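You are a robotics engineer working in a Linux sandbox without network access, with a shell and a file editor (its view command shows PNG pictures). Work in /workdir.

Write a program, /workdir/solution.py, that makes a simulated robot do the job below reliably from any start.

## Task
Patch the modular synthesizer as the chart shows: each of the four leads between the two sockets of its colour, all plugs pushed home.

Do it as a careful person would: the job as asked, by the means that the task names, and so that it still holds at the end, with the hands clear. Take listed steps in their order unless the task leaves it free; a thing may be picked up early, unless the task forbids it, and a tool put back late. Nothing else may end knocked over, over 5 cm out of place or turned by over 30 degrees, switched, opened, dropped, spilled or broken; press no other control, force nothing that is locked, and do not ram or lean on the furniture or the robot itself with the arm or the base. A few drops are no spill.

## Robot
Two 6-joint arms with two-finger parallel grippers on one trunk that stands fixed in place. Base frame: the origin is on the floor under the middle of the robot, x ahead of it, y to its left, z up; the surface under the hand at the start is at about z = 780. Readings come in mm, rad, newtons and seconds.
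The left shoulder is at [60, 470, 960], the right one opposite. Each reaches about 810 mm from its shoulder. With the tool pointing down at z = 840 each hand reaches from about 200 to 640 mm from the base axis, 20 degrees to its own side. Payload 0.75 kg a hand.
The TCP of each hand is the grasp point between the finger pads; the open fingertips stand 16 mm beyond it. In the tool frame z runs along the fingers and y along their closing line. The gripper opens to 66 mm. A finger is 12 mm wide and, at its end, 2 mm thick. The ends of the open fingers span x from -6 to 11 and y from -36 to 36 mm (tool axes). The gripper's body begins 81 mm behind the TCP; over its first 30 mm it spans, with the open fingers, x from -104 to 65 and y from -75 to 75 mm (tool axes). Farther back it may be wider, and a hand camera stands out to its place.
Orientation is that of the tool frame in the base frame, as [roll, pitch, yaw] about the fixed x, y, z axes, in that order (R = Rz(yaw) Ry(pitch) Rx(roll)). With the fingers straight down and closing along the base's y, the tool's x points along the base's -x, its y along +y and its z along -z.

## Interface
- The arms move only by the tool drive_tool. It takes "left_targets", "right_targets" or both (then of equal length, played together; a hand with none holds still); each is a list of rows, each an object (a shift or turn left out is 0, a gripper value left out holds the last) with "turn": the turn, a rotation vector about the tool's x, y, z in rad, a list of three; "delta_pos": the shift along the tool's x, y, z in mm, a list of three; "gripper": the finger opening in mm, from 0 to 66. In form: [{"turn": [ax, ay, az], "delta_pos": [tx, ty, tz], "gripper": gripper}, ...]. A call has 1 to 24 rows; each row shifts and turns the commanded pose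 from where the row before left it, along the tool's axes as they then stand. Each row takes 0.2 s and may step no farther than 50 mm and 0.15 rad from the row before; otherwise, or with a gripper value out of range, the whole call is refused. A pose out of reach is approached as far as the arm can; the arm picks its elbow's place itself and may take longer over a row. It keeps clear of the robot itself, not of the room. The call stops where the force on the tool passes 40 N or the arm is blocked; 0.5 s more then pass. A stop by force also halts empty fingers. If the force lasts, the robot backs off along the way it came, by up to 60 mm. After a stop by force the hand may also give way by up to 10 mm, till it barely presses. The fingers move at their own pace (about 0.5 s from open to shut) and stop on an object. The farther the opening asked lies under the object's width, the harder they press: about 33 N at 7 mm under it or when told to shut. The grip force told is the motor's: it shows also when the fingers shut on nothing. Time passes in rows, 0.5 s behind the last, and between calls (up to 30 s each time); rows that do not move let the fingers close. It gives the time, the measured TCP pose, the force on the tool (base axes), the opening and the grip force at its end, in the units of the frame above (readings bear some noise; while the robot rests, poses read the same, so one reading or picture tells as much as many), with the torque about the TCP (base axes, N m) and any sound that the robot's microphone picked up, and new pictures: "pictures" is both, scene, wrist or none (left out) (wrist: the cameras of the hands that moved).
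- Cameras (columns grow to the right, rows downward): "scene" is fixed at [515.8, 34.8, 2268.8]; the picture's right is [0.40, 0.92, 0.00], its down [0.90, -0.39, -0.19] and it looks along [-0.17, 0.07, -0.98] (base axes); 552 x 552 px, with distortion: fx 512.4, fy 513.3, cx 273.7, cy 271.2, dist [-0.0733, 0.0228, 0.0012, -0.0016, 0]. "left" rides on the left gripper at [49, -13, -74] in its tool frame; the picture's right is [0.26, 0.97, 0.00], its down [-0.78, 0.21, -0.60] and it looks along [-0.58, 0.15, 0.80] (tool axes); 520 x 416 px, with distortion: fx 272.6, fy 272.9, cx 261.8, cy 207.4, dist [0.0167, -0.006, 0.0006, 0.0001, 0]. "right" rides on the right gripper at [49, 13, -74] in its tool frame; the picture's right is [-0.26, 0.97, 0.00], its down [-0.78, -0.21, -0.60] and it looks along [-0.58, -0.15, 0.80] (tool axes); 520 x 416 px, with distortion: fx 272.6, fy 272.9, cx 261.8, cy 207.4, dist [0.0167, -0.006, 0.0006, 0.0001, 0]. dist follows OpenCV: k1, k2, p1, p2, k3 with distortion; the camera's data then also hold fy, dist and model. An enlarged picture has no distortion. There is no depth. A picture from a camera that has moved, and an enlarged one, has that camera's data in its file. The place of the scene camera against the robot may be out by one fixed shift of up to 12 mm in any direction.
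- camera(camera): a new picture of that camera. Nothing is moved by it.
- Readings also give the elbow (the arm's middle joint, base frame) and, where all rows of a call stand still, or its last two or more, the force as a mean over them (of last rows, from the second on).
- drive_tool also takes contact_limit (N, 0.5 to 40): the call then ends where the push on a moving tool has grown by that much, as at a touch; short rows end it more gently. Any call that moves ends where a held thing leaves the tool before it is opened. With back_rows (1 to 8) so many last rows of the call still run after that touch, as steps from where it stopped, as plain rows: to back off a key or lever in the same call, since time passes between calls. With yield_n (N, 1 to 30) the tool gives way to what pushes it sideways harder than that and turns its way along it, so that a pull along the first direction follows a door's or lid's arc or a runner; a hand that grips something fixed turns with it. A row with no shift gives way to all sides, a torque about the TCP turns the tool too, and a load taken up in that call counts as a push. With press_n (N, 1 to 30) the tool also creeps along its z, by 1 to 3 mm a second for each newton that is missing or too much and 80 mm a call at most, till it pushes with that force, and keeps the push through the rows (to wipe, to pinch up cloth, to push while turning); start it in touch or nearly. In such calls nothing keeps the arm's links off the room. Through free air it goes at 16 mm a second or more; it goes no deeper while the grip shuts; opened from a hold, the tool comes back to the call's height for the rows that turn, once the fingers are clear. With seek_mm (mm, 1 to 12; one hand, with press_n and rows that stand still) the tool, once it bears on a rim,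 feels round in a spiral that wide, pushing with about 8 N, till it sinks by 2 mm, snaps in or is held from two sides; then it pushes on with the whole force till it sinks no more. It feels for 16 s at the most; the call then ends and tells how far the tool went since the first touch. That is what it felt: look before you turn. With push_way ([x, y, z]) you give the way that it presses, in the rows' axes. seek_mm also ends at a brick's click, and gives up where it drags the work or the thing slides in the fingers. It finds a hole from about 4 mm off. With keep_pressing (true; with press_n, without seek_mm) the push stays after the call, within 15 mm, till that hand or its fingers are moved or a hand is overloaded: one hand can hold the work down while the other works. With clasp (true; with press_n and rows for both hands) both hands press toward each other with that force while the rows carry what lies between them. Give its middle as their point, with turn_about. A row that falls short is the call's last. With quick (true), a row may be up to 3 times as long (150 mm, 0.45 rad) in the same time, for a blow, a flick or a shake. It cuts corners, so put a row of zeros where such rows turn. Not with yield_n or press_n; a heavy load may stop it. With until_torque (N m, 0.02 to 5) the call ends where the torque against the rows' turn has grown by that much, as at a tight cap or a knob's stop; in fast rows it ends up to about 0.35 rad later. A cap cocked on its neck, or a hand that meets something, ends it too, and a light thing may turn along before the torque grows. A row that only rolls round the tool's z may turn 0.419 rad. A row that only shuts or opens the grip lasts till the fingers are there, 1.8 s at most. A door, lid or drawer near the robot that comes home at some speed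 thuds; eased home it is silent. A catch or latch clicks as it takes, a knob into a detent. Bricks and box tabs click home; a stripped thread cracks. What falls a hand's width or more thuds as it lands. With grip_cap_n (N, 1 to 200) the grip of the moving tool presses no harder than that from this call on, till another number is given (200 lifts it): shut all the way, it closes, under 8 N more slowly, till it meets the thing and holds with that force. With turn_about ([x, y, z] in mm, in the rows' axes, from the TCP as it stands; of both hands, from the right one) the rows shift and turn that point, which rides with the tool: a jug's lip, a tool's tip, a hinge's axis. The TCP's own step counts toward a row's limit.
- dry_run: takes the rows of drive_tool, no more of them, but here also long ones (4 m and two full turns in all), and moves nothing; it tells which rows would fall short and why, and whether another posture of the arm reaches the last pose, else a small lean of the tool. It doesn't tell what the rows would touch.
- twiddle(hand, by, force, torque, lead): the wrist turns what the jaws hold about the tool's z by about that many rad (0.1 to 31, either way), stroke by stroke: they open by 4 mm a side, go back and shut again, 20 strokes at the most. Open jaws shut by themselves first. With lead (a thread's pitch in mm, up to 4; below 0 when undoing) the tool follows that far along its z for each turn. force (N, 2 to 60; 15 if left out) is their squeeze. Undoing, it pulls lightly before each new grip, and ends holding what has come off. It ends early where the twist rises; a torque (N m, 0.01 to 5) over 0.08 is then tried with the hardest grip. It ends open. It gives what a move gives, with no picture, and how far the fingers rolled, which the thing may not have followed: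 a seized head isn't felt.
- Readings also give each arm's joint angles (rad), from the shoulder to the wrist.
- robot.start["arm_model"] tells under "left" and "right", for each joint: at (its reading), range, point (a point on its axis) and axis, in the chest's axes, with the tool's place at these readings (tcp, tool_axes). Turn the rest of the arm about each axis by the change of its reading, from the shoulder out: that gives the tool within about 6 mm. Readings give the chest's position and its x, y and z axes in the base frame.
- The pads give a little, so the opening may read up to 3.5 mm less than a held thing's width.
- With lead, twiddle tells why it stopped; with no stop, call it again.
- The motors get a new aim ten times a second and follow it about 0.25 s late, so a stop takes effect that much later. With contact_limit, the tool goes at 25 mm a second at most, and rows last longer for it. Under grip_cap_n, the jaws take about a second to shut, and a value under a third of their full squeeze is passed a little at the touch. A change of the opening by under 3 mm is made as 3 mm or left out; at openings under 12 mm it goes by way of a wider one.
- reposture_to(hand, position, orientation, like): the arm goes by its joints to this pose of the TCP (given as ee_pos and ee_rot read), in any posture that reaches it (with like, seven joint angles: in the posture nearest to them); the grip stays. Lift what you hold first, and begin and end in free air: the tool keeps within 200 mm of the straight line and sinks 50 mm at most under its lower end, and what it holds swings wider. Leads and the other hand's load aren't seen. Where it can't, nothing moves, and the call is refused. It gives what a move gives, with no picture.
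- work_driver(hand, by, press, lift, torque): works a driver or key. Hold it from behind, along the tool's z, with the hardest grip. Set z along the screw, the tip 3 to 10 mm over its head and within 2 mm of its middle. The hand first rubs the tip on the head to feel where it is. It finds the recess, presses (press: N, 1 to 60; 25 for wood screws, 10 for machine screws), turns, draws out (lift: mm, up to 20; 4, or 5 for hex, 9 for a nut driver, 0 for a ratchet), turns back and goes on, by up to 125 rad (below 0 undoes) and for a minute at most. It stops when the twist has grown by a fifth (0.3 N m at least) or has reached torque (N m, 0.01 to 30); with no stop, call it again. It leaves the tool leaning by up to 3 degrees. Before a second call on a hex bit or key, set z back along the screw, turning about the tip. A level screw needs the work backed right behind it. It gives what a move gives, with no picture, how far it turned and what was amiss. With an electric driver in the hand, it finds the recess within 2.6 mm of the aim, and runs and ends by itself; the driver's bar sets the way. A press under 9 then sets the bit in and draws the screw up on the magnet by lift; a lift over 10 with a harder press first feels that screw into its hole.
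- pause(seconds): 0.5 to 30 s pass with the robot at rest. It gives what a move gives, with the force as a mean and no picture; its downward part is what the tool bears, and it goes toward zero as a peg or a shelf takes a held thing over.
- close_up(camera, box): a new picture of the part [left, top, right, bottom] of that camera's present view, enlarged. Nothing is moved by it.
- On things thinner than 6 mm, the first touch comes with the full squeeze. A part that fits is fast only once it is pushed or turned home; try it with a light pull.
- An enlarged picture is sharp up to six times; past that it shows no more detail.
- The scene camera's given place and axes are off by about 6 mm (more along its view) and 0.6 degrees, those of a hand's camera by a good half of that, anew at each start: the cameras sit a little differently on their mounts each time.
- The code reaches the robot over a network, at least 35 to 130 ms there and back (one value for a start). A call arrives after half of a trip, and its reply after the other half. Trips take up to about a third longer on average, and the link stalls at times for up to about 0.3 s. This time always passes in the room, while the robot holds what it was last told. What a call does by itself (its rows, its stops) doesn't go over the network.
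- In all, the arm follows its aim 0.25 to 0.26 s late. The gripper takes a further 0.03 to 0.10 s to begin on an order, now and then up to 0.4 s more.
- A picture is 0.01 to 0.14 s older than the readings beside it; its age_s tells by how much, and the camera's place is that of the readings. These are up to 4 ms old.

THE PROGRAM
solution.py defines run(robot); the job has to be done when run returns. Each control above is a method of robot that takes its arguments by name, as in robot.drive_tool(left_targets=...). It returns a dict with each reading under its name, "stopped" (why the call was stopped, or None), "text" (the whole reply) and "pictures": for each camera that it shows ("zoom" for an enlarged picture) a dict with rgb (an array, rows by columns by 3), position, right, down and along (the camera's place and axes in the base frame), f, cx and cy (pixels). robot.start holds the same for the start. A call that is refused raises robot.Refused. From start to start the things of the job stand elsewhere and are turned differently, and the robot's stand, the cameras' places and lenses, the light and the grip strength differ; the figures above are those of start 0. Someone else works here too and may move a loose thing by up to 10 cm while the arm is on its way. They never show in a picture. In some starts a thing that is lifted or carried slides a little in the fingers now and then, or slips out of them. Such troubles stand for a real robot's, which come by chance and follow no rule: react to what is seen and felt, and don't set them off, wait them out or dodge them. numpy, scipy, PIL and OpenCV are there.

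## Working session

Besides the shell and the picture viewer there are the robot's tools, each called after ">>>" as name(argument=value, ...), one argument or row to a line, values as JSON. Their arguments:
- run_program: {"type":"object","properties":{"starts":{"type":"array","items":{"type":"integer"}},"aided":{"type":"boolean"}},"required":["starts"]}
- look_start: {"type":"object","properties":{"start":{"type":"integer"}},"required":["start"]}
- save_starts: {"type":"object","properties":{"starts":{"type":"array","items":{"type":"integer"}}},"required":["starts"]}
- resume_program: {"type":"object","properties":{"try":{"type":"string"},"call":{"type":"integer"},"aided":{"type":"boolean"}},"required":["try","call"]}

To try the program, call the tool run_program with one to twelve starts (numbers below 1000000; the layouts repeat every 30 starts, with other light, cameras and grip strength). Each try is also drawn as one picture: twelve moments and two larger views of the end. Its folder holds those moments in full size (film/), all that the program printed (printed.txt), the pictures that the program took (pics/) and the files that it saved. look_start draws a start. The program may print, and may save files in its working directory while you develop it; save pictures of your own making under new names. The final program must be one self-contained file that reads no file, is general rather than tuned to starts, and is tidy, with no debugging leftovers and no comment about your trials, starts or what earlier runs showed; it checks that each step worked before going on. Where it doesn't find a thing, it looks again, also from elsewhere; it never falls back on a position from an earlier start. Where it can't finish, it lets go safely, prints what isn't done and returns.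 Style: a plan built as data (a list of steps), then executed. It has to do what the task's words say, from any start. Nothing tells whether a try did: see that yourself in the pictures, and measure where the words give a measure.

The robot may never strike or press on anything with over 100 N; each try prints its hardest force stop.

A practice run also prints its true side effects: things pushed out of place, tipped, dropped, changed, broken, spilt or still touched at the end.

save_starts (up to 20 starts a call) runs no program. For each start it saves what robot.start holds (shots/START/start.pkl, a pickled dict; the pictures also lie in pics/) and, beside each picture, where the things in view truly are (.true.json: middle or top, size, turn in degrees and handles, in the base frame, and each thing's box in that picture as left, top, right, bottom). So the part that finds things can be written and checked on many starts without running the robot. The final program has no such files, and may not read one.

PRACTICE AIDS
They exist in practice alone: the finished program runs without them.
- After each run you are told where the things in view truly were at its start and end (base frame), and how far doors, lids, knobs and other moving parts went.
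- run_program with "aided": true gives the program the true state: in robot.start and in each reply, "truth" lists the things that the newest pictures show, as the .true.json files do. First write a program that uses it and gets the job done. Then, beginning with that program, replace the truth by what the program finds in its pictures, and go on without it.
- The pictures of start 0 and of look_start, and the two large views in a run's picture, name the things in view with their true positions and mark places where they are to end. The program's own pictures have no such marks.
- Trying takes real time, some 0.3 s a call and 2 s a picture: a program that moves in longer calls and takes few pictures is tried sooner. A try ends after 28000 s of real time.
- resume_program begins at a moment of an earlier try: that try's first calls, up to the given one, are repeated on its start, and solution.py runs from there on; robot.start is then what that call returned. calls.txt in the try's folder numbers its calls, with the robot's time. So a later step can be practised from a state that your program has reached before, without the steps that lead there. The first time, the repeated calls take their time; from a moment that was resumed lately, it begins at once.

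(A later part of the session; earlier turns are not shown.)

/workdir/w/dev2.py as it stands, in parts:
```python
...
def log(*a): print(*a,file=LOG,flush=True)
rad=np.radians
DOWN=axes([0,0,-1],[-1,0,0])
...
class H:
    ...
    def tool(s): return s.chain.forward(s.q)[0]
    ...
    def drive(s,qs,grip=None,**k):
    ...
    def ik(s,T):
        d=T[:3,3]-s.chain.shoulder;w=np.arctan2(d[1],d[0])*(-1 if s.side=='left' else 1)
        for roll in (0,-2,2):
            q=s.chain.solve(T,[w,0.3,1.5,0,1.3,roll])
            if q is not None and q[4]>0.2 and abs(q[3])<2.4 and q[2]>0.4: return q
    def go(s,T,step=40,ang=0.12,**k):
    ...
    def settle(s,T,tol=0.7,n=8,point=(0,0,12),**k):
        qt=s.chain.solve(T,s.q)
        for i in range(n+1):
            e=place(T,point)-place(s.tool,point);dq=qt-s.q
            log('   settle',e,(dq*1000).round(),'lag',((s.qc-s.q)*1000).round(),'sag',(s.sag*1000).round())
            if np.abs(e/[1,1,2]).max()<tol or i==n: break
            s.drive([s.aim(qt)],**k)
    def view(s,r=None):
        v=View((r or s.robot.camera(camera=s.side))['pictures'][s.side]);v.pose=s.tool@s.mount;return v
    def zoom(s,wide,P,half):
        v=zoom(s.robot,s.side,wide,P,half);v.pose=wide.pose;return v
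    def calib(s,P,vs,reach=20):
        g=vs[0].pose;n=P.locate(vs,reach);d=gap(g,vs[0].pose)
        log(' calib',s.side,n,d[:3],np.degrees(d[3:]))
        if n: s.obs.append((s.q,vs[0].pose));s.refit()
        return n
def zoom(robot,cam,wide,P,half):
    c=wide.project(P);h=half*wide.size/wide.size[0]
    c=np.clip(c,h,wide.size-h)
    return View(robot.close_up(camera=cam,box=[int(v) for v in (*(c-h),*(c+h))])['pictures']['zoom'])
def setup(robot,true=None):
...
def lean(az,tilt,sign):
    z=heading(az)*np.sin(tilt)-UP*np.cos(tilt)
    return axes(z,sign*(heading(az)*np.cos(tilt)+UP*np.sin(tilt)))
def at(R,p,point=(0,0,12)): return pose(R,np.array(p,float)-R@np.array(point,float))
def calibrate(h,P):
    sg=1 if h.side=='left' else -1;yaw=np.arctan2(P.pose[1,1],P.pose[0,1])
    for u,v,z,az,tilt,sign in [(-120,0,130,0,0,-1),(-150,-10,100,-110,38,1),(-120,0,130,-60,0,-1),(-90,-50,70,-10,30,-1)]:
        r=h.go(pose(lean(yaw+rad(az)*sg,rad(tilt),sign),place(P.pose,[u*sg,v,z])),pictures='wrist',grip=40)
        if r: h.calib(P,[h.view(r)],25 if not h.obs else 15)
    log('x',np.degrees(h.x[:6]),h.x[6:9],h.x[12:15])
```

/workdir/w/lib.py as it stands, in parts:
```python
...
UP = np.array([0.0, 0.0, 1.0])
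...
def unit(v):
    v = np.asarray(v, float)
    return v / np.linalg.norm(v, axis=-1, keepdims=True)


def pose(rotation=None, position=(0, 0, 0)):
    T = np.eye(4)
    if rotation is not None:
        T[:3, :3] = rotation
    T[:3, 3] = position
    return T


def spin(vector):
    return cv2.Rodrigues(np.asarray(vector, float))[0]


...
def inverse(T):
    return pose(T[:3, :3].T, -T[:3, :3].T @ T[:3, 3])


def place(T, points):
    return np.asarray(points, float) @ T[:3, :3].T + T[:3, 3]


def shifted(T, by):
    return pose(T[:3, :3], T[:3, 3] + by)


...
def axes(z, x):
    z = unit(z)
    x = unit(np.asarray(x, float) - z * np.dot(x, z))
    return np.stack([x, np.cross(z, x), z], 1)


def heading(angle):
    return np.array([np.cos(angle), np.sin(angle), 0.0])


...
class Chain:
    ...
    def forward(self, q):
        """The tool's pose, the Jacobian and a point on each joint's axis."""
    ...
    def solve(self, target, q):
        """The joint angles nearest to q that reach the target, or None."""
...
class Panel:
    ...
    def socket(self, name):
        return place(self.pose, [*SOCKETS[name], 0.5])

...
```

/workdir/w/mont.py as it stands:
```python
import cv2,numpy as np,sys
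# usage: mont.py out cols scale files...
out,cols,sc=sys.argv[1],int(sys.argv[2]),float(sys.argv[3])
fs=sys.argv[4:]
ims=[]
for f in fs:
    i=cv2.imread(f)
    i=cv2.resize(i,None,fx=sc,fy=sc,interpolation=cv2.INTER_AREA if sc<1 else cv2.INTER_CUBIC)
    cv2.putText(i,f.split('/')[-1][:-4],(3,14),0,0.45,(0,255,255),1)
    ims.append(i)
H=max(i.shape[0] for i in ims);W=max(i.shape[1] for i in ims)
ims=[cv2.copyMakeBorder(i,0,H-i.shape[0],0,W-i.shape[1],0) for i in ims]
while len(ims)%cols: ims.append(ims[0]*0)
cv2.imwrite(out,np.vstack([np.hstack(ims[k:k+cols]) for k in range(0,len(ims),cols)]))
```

View /workdir/w/a.png

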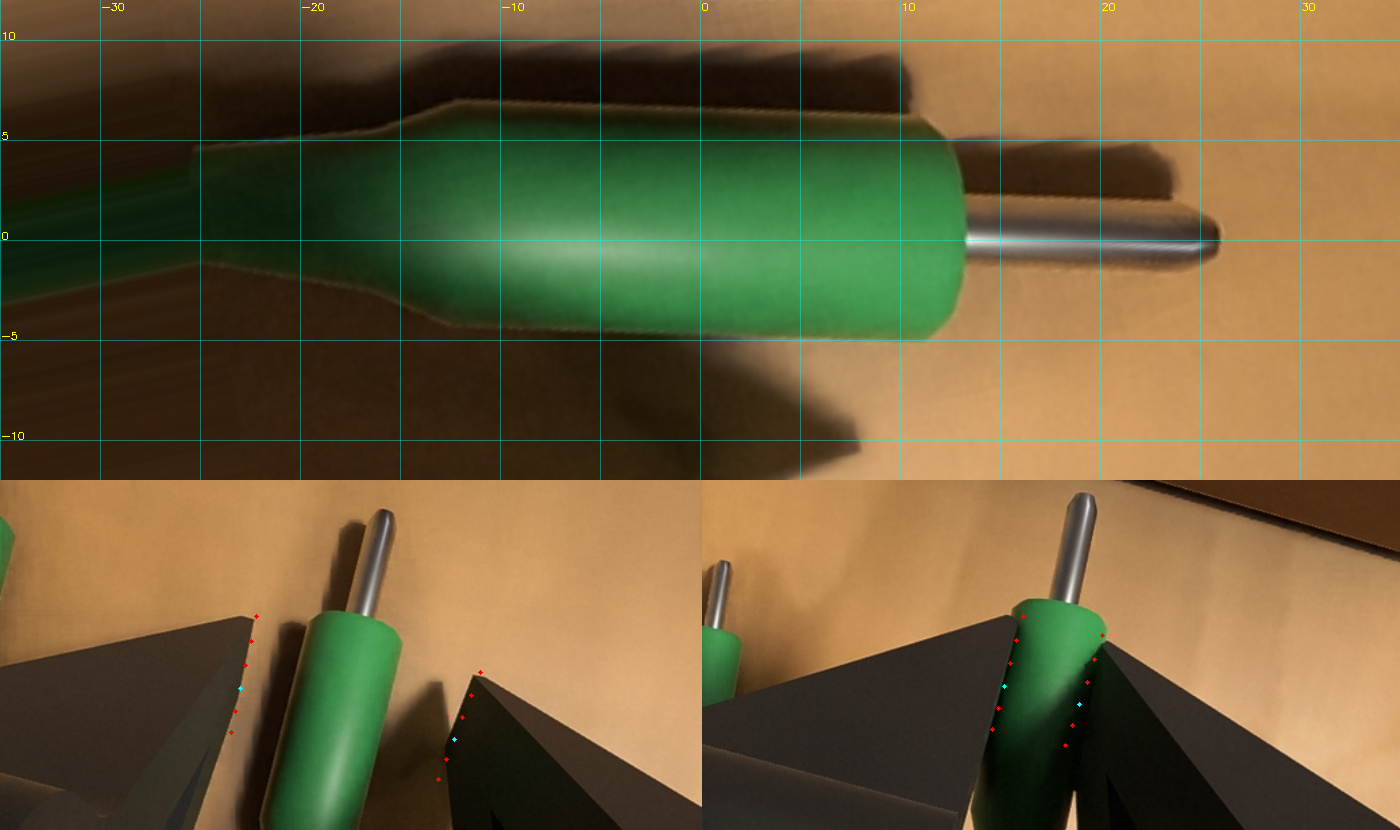

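```bash
cd /workdir
cat >> w/dev2.py <<'EOF'
def look_pose(h,target,az,el,dist):
    # camera looks along az, down by el; target high in the picture
    way=heading(az)*np.cos(el)-UP*np.sin(el)
    ray=h.mount[:3,:3]@unit([0,-0.45,1])
    A=axes(ray,[1,0,0]);B=axes(way,-UP)
    R=B@A.T
    return pose(R,target-way*dist-R@h.mount[:3,3])
TH=rad(52);AX=np.array([np.sin(TH),0,np.cos(TH)]);TIP=np.array([23.5,0,31.5])
def pick(h,tipw,a):
    Rp=lean(np.arctan2(a[1],a[0]),np.pi/2-TH,1)
    h.go(at(Rp,tipw+[0,0,100],TIP),grip=26)
    h.go(at(Rp,tipw+[0,0,12],TIP));h.settle(at(Rp,tipw+[0,0,8],TIP),tol=1)
    for i in range(10):
        h.drive([h.chain.solve(shifted(h.chain.forward(h.qc)[0],[0,0,-1.5]),h.qc)])
        if h.force[2]>4: break
    log('touch',place(h.tool,TIP)-tipw,h.force)
    T=inverse(h.tool);t=place(T,tipw)*[1,0,1];ax=unit(T[:3,:3]@a*[1,0,1])
    h.drive([h.qc]*4,grip=0);log('grip',h.opening,h.force,t,ax)
    return t,ax
EOF
cat src/a_geom.py src/b_panel.py w/dev2.py > w/lib.py
cat > solution.py <<'EOF'
import sys;sys.path.insert(0,'/workdir/w')
from lib import *
def run(robot):
    L,R,P,w=setup(robot,pose(spin(UP*rad(-87.1)),(366,28,830)))
    calibrate(R,P);R.go(pose(DOWN,[300,-350,1050]));calibrate(L,P)
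    c=np.array([430,257,785.]);a=unit([0.03,-1,0])
    t,ax=pick(L,c+25.7*a,a)
    S=P.socket('wobble sine');Ri=lean(rad(-10),TH,-1)
    R.go(look_pose(R,S+[0,0,20],rad(70),rad(38),300))
    L.go(shifted(L.tool,[0,0,40]),step=20)
    R.view()
    A=L.tool;B=at(Ri,S+[0,0,25],t)
    q0=L.qc;q1=L.ik(B)
    for k in (0.33,0.66,1):
        Rk=L.chain.forward(q0+(q1-q0)*k)[0][:3,:3]
        L.go(at(Rk,place(A,t)*(1-k)+place(B,t)*k+[0,0,25*np.sin(np.pi*k)],t),step=15,ang=0.08);R.view()
    L.go(at(Ri,S+[0,0,6],t));L.settle(at(Ri,S+[0,0,4],t),point=t)
    v=L.view();L.calib(P,[v]);z=L.zoom(v,S+[0,0,15],90)
    v2=R.view();R.calib(P,[v2]);z2=R.zoom(v2,S+[0,0,25],44)
    zoom(robot,'scene',w,S+[0,40,0],70)
    pickle.dump((L,R,P,w,v,z,v2,z2,t,ax),open('state.pkl','wb'))
EOF
```

```text
(no output)
```

>>> run_program(
  starts=[0],
)

```text
start 0: the program crashed; ended at 44 s after 17 calls; force stops 1, the hardest at 45 N; side effects: none; picture: runs/011_start0/film.png
truly, at the start (base frame, mm): red patch lead middle [263.0, 360.0, 783.0]; red patch plug middle [289.0, 265.0, 785.0], turned -131.0 degrees; red patch plug middle [328.0, 286.0, 785.0], turned -134.0 degrees; green patch lead middle [407.0, 354.0, 783.0]; green patch plug middle [386.0, 257.0, 785.0], turned -163.0 degrees; green patch plug middle [430.0, 257.0, 785.0], turned -168.0 degrees; yellow patch lead middle [250.0, -332.0, 783.0]; yellow patch plug middle [251.0, -233.0, 785.0], turned 175.0 degrees; yellow patch plug middle [294.0, -243.0, 785.0], turned -147.0 degrees; blue patch lead middle [426.0, -301.0, 783.0]; blue patch plug middle [393.0, -207.0, 785.0], turned -163.0 degrees; blue patch plug middle [437.0, -202.0, 785.0], turned -154.0 degrees; output knob middle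 [412.0, -88.0, 838.0], turned to -0.0 degrees (shut -135.0, open 135.0); envelope knob middle [409.0, -29.0, 838.0], turned to -0.0 degrees (shut -135.0, open 135.0); filter knob middle [406.0, 30.0, 838.0], turned to -0.0 degrees (shut -135.0, open 135.0); wobble knob middle [400.0, 148.0, 838.0], turned to -0.0 degrees (shut -135.0, open 135.0)
truly, at the end (base frame, mm): red patch lead middle [263.0, 360.0, 783.0]; red patch plug middle [289.0, 265.0, 785.0], turned -131.0 degrees; red patch plug middle [328.0, 286.0, 785.0], turned -134.0 degrees; green patch lead middle [407.0, 354.0, 783.0]; green patch plug middle [386.0, 257.0, 785.0], turned -163.0 degrees; green patch plug middle [430.0, 257.0, 785.0], turned -168.0 degrees; yellow patch lead middle [250.0, -332.0, 783.0]; yellow patch plug middle [251.0, -233.0, 785.0], turned 175.0 degrees; yellow patch plug middle [294.0, -243.0, 785.0], turned -147.0 degrees; blue patch lead middle [426.0, -301.0, 783.0]; blue patch plug middle [393.0, -207.0, 785.0], turned -163.0 degrees; blue patch plug middle [437.0, -202.0, 785.0], turned -154.0 degrees; step two button middle [525.0, 265.0, 825.0], slid to -0.0 (shut 0.0, open 3.0); step three button middle [525.0, 231.0, 825.0], slid to -0.0 (shut 0.0, open 3.0); step one button middle [525.0, 299.0, 825.0], slid to -0.0 (shut 0.0, open 3.0); step four button middle [525.0, 197.0, 825.0], slid to -0.0 (shut 0.0, open 3.0)
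truly, parts that move: output knob turns from -135 (shut) to 135 (open) degrees: -0 at the start, -0 to -0 on the way, -0 at the end; envelope knob turns from -135 (shut) to 135 (open) degrees: -0 at the start, -0 to -0 on the way, -0 at the end; filter knob turns from -135 (shut) to 135 (open) degrees: -0 at the start, -0 to -0 on the way, -0 at the end; wobble knob turns from -135 (shut) to 135 (open) degrees: -0 at the start, -0 to -0 on the way, -0 at the end; recorder record button slides from 0 (shut) to 3 (open) mm: -0 at the start, -0 to -0 on the way, -0 at the end; recorder stop button slides from 0 (shut) to 3 (open) mm: -0 at the start, -0 to -0 on the way, -0 at the end; cable test button slides from 0 (shut) to 3 (open) mm: -0 at the start, -0 to -0 on the way, -0 at the end; spare channel fader slides from 0 (shut) to 72 (open) mm: 0 at the start, 0 to 0 on the way, 0 at the end
Traceback (most recent call last):
  File "solution.py", line 7, in run
    t,ax=pick(L,c+25.7*a,a)
         ~~~~^^^^^^^^^^^^^^
  File "/workdir/w/lib.py", line 401, in pick
    h.go(at(Rp,tipw+[0,0,12],TIP));h.settle(at(Rp,tipw+[0,0,8],TIP),tol=1)
                                   ~~~~~~~~^^^^^^^^^^^^^^^^^^^^^^^^^^^^^^^
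  File "/workdir/w/lib.py", line 356, in settle
    s.drive([s.aim(qt)],**k)
    ~~~~~~~^^^^^^^^^^^^^^^^^
  File "/workdir/w/lib.py", line 323, in drive
    r=s.robot.drive_tool(**{s.side+'_targets':rows},**k);s.take(r)
Refused: row 1 steps farther than a row can; nothing moved
```

```bash
cd /workdir; R=$(ls -d runs/* | tail -1); tail -n +5 $R/log.txt; tail -1 $R/calls.txt; python3 w/mont.py w/a.png 3 0.9 $(ls $R/pics/*.png | tail -9 | sed -n '2,3p;6,9p')
```

```text
x [-0.16 -0.31  0.26  2.07 -0.65  2.69] [ 2.75 -5.46  0.12] [-2.57 -2.31  8.12]
 calib left 30 [0.22 2.38 2.14] [ 1.06 -0.19 -3.36]
 calib left 31 [ 2.18  0.8  -0.41] [-0.2   0.43 -0.55]
 calib left 35 [ 1.17 -0.82  0.12] [-0.24 -0.12  0.11]
 calib left 42 [ 0.66 -0.79  0.6 ] [ 0.31  0.6  -0.06]
x [ 0.15 -0.11 -0.43 -0.69  0.97 -2.57] [-0.9  -0.84 -0.58] [-1.66  0.56  0.38]
  stopped stopped in row 3 (left hand): the force on the tool passed its limit at 45 N (the readings are from after the stop); the commanded pose is now the measured one []
   settle [-13.1   15.09 -58.57] [-28. 126.  39.  64. -41. -41.] lag [0. 0. 0. 0. 0. 0.] sag [-28. 105.  30.  50. -32. -25.]
16 44.4 s drive_tool
```

View /workdir/w/a.png

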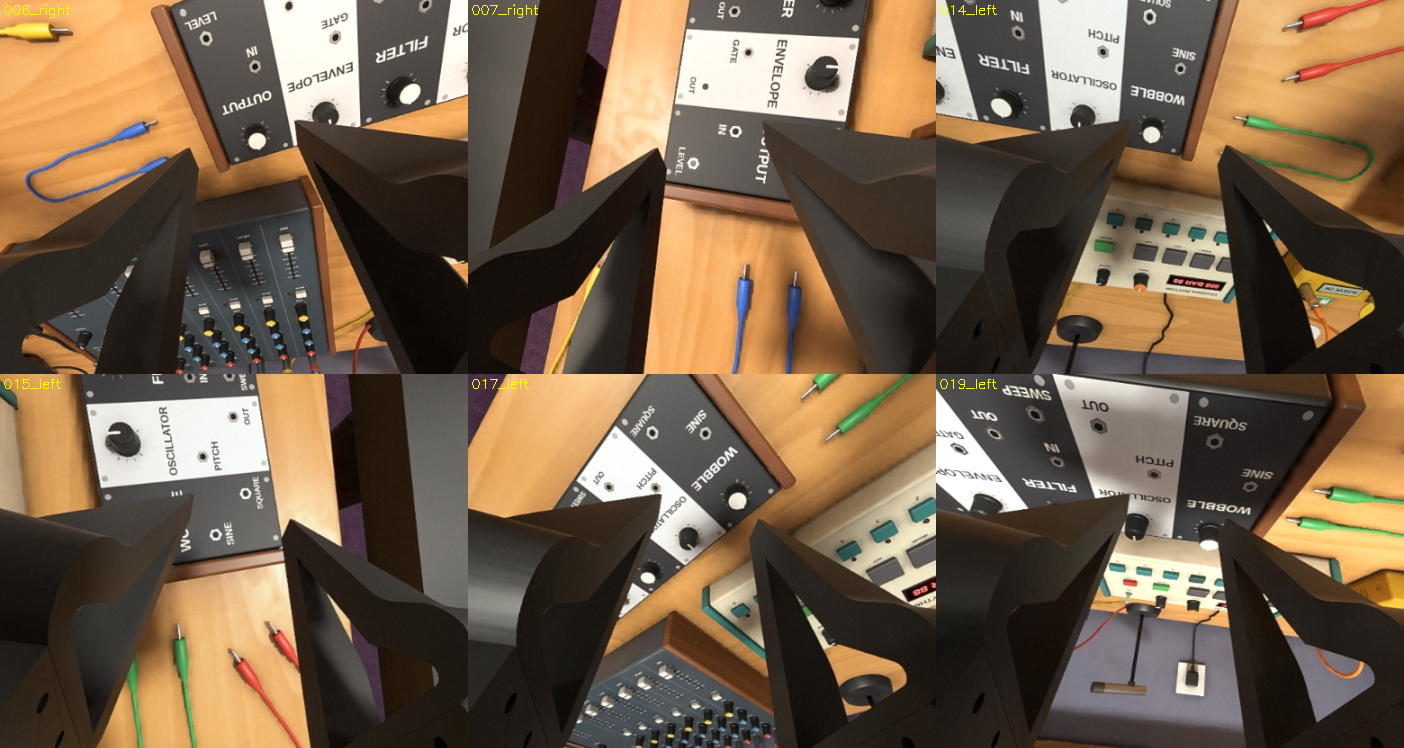

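```bash
cd /workdir && ls -R runs | head -60 && cat src/a_geom.py
```

```text
runs:
002_start1
003_start0
004_start0
005_start0
006_start0
006_start6
006_start9
007_start5
008_start0
009_start0
010_start0
011_start0

runs/002_start1:
pics

runs/002_start1/pics:
000_left.json
000_left.png
000_right.json
000_right.png
000_scene.json
000_scene.png

runs/003_start0:
calls.txt
film
film.png
pics
printed.txt
solution.py

runs/003_start0/film:
00_0s.png
01_0s.png
02_0s.png
03_0s.png
04_0s.png
05_0s.png
06_0s.png
07_0s.png
08_0s.png
09_0s.png
10_0s.png
11_0s.png

runs/003_start0/pics:
000_left.json
000_left.png
000_right.json
000_right.png
000_scene.json
000_scene.png
001_zoom.json
001_zoom.png
002_zoom.json
002_zoom.png
003_zoom.json
003_zoom.png
import cv2
import numpy as np
from scipy.optimize import least_squares
from scipy.spatial.transform import Rotation

# All lengths are in mm. Poses are 4 x 4 matrices.
UP = np.array([0.0, 0.0, 1.0])


# ---------------------------------------------------------------- geometry

def unit(v):
    v = np.asarray(v, float)
    return v / np.linalg.norm(v, axis=-1, keepdims=True)


def pose(rotation=None, position=(0, 0, 0)):
    T = np.eye(4)
    if rotation is not None:
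        T[:3, :3] = rotation
    T[:3, 3] = position
    return T


def spin(vector):
    return cv2.Rodrigues(np.asarray(vector, float))[0]


def spin_of(rotation):
    return Rotation.from_matrix(rotation).as_rotvec()


def inverse(T):
    return pose(T[:3, :3].T, -T[:3, :3].T @ T[:3, 3])


def place(T, points):
    return np.asarray(points, float) @ T[:3, :3].T + T[:3, 3]


def shifted(T, by):
    return pose(T[:3, :3], T[:3, 3] + by)


def nudged(T, step):
    """T moved by a shift (step[:3]) and a turn about its own origin (step[3:]), in world axes."""
    return pose(spin(step[3:]) @ T[:3, :3], T[:3, 3] + step[:3])


def gap(A, B):
    """The step that takes pose A to pose B."""
    return np.r_[B[:3, 3] - A[:3, 3], spin_of(B[:3, :3] @ A[:3, :3].T)]


def axes(z, x):
    z = unit(z)
    x = unit(np.asarray(x, float) - z * np.dot(x, z))
    return np.stack([x, np.cross(z, x), z], 1)


def heading(angle):
    return np.array([np.cos(angle), np.sin(angle), 0.0])


def angle_between(a, b):
    return float(np.arccos(np.clip(np.dot(unit(a), unit(b)), -1, 1)))


class View:
    """A picture, its lens and the pose of its camera."""

    def __init__(self, picture):
        self.rgb = np.ascontiguousarray(picture["rgb"])
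        self.focal = np.array([picture["f"], picture.get("fy", picture["f"])], float)
        self.centre = np.array([picture["cx"], picture["cy"]], float)
        self.dist = np.array(picture.get("dist", np.zeros(5)), float)
        self.size = np.array(self.rgb.shape[1::-1])
        self.pose = pose(axes(picture["along"], picture["right"]), picture["position"])

    def project(self, points, camera=None):
        q = place(inverse(self.pose if camera is None else camera), points)
        depth = np.maximum(q[..., 2], 1.0)
        x, y = np.clip(q[..., 0] / depth, -3, 3), np.clip(q[..., 1] / depth, -3, 3)
        k1, k2, p1, p2, _ = self.dist
        r2 = np.minimum(x * x + y * y, 2.0)
        s = 1 + r2 * (k1 + k2 * r2)
        flat = np.stack([x * s + 2 * p1 * x * y + p2 * (r2 + 2 * x * x),
                         y * s + 2 * p2 * x * y + p1 * (r2 + 2 * y * y)], -1)
        return np.where(q[..., 2:] > 1.0, flat * self.focal + self.centre, -1e4)

    def holds(self, pixels, margin=0):
        return np.all((pixels >= margin) & (pixels <= self.size - 1 - margin), -1)

    def sample(self, image, pixels):
        pixels = np.asarray(pixels, np.float32)
        return cv2.remap(image, pixels[..., 0], pixels[..., 1], cv2.INTER_LINEAR, borderMode=cv2.BORDER_REPLICATE)

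    def flatten(self, image, frame, us, vs):
        """The image as it lies on the xy plane of a frame, and which part of that is in view."""
        u, v = np.meshgrid(us, vs)
        pixels = self.project(place(frame, np.stack([u, v, 0 * u], -1)))
        return self.sample(image, pixels), self.holds(pixels)

    def grey(self):
        return cv2.cvtColor(self.rgb, cv2.COLOR_RGB2GRAY).astype(np.float32)


class Chain:
    """The kinematics of one arm, from the model that the robot gives."""

    def __init__(self, model, chest):
        self.moving = [j for j, (low, high) in enumerate(model["range"]) if high > low]
        self.axes = unit(np.array(model["axis"])[self.moving] @ chest[:3, :3].T)
        self.points = place(chest, np.array(model["point"])[self.moving])
        self.rest = np.array(model["at"])[self.moving]
        self.limits = np.array(model["range"])[self.moving]
        x, _, z = model["tool_axes"]
        self.tool = chest @ pose(axes(z, x), model["tcp"])
        self.shoulder = self.points[1]

    def forward(self, q):
        """The tool's pose, the Jacobian and a point on each joint's axis."""
        R, t = np.eye(3), np.zeros(3)
        ways, points = np.empty((6, 3)), np.empty((6, 3))
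        for j in range(6):
            ways[j], points[j] = R @ self.axes[j], R @ self.points[j] + t
            R = R @ spin(self.axes[j] * (q[j] - self.rest[j]))
            t = points[j] - R @ self.points[j]
        T = pose(R, t) @ self.tool
        return T, np.vstack([np.cross(ways, T[:3, 3] - points).T, ways.T]), points

    def solve(self, target, q):
        """The joint angles nearest to q that reach the target, or None."""
        q = np.array(q, float)
        weight = np.array([1, 1, 1, 200, 200, 200.0])
        for _ in range(40):
            T, J, _ = self.forward(q)
            miss = gap(T, target) * weight
            if np.abs(miss).max() < 0.02:
                return q
            J = J * weight[:, None]
            step = np.linalg.solve(J.T @ J + 4 * np.eye(6), J.T @ miss)
            q = np.clip(q + step * min(1, 0.4 / np.abs(step).max()), *self.limits.T)
        return None
```

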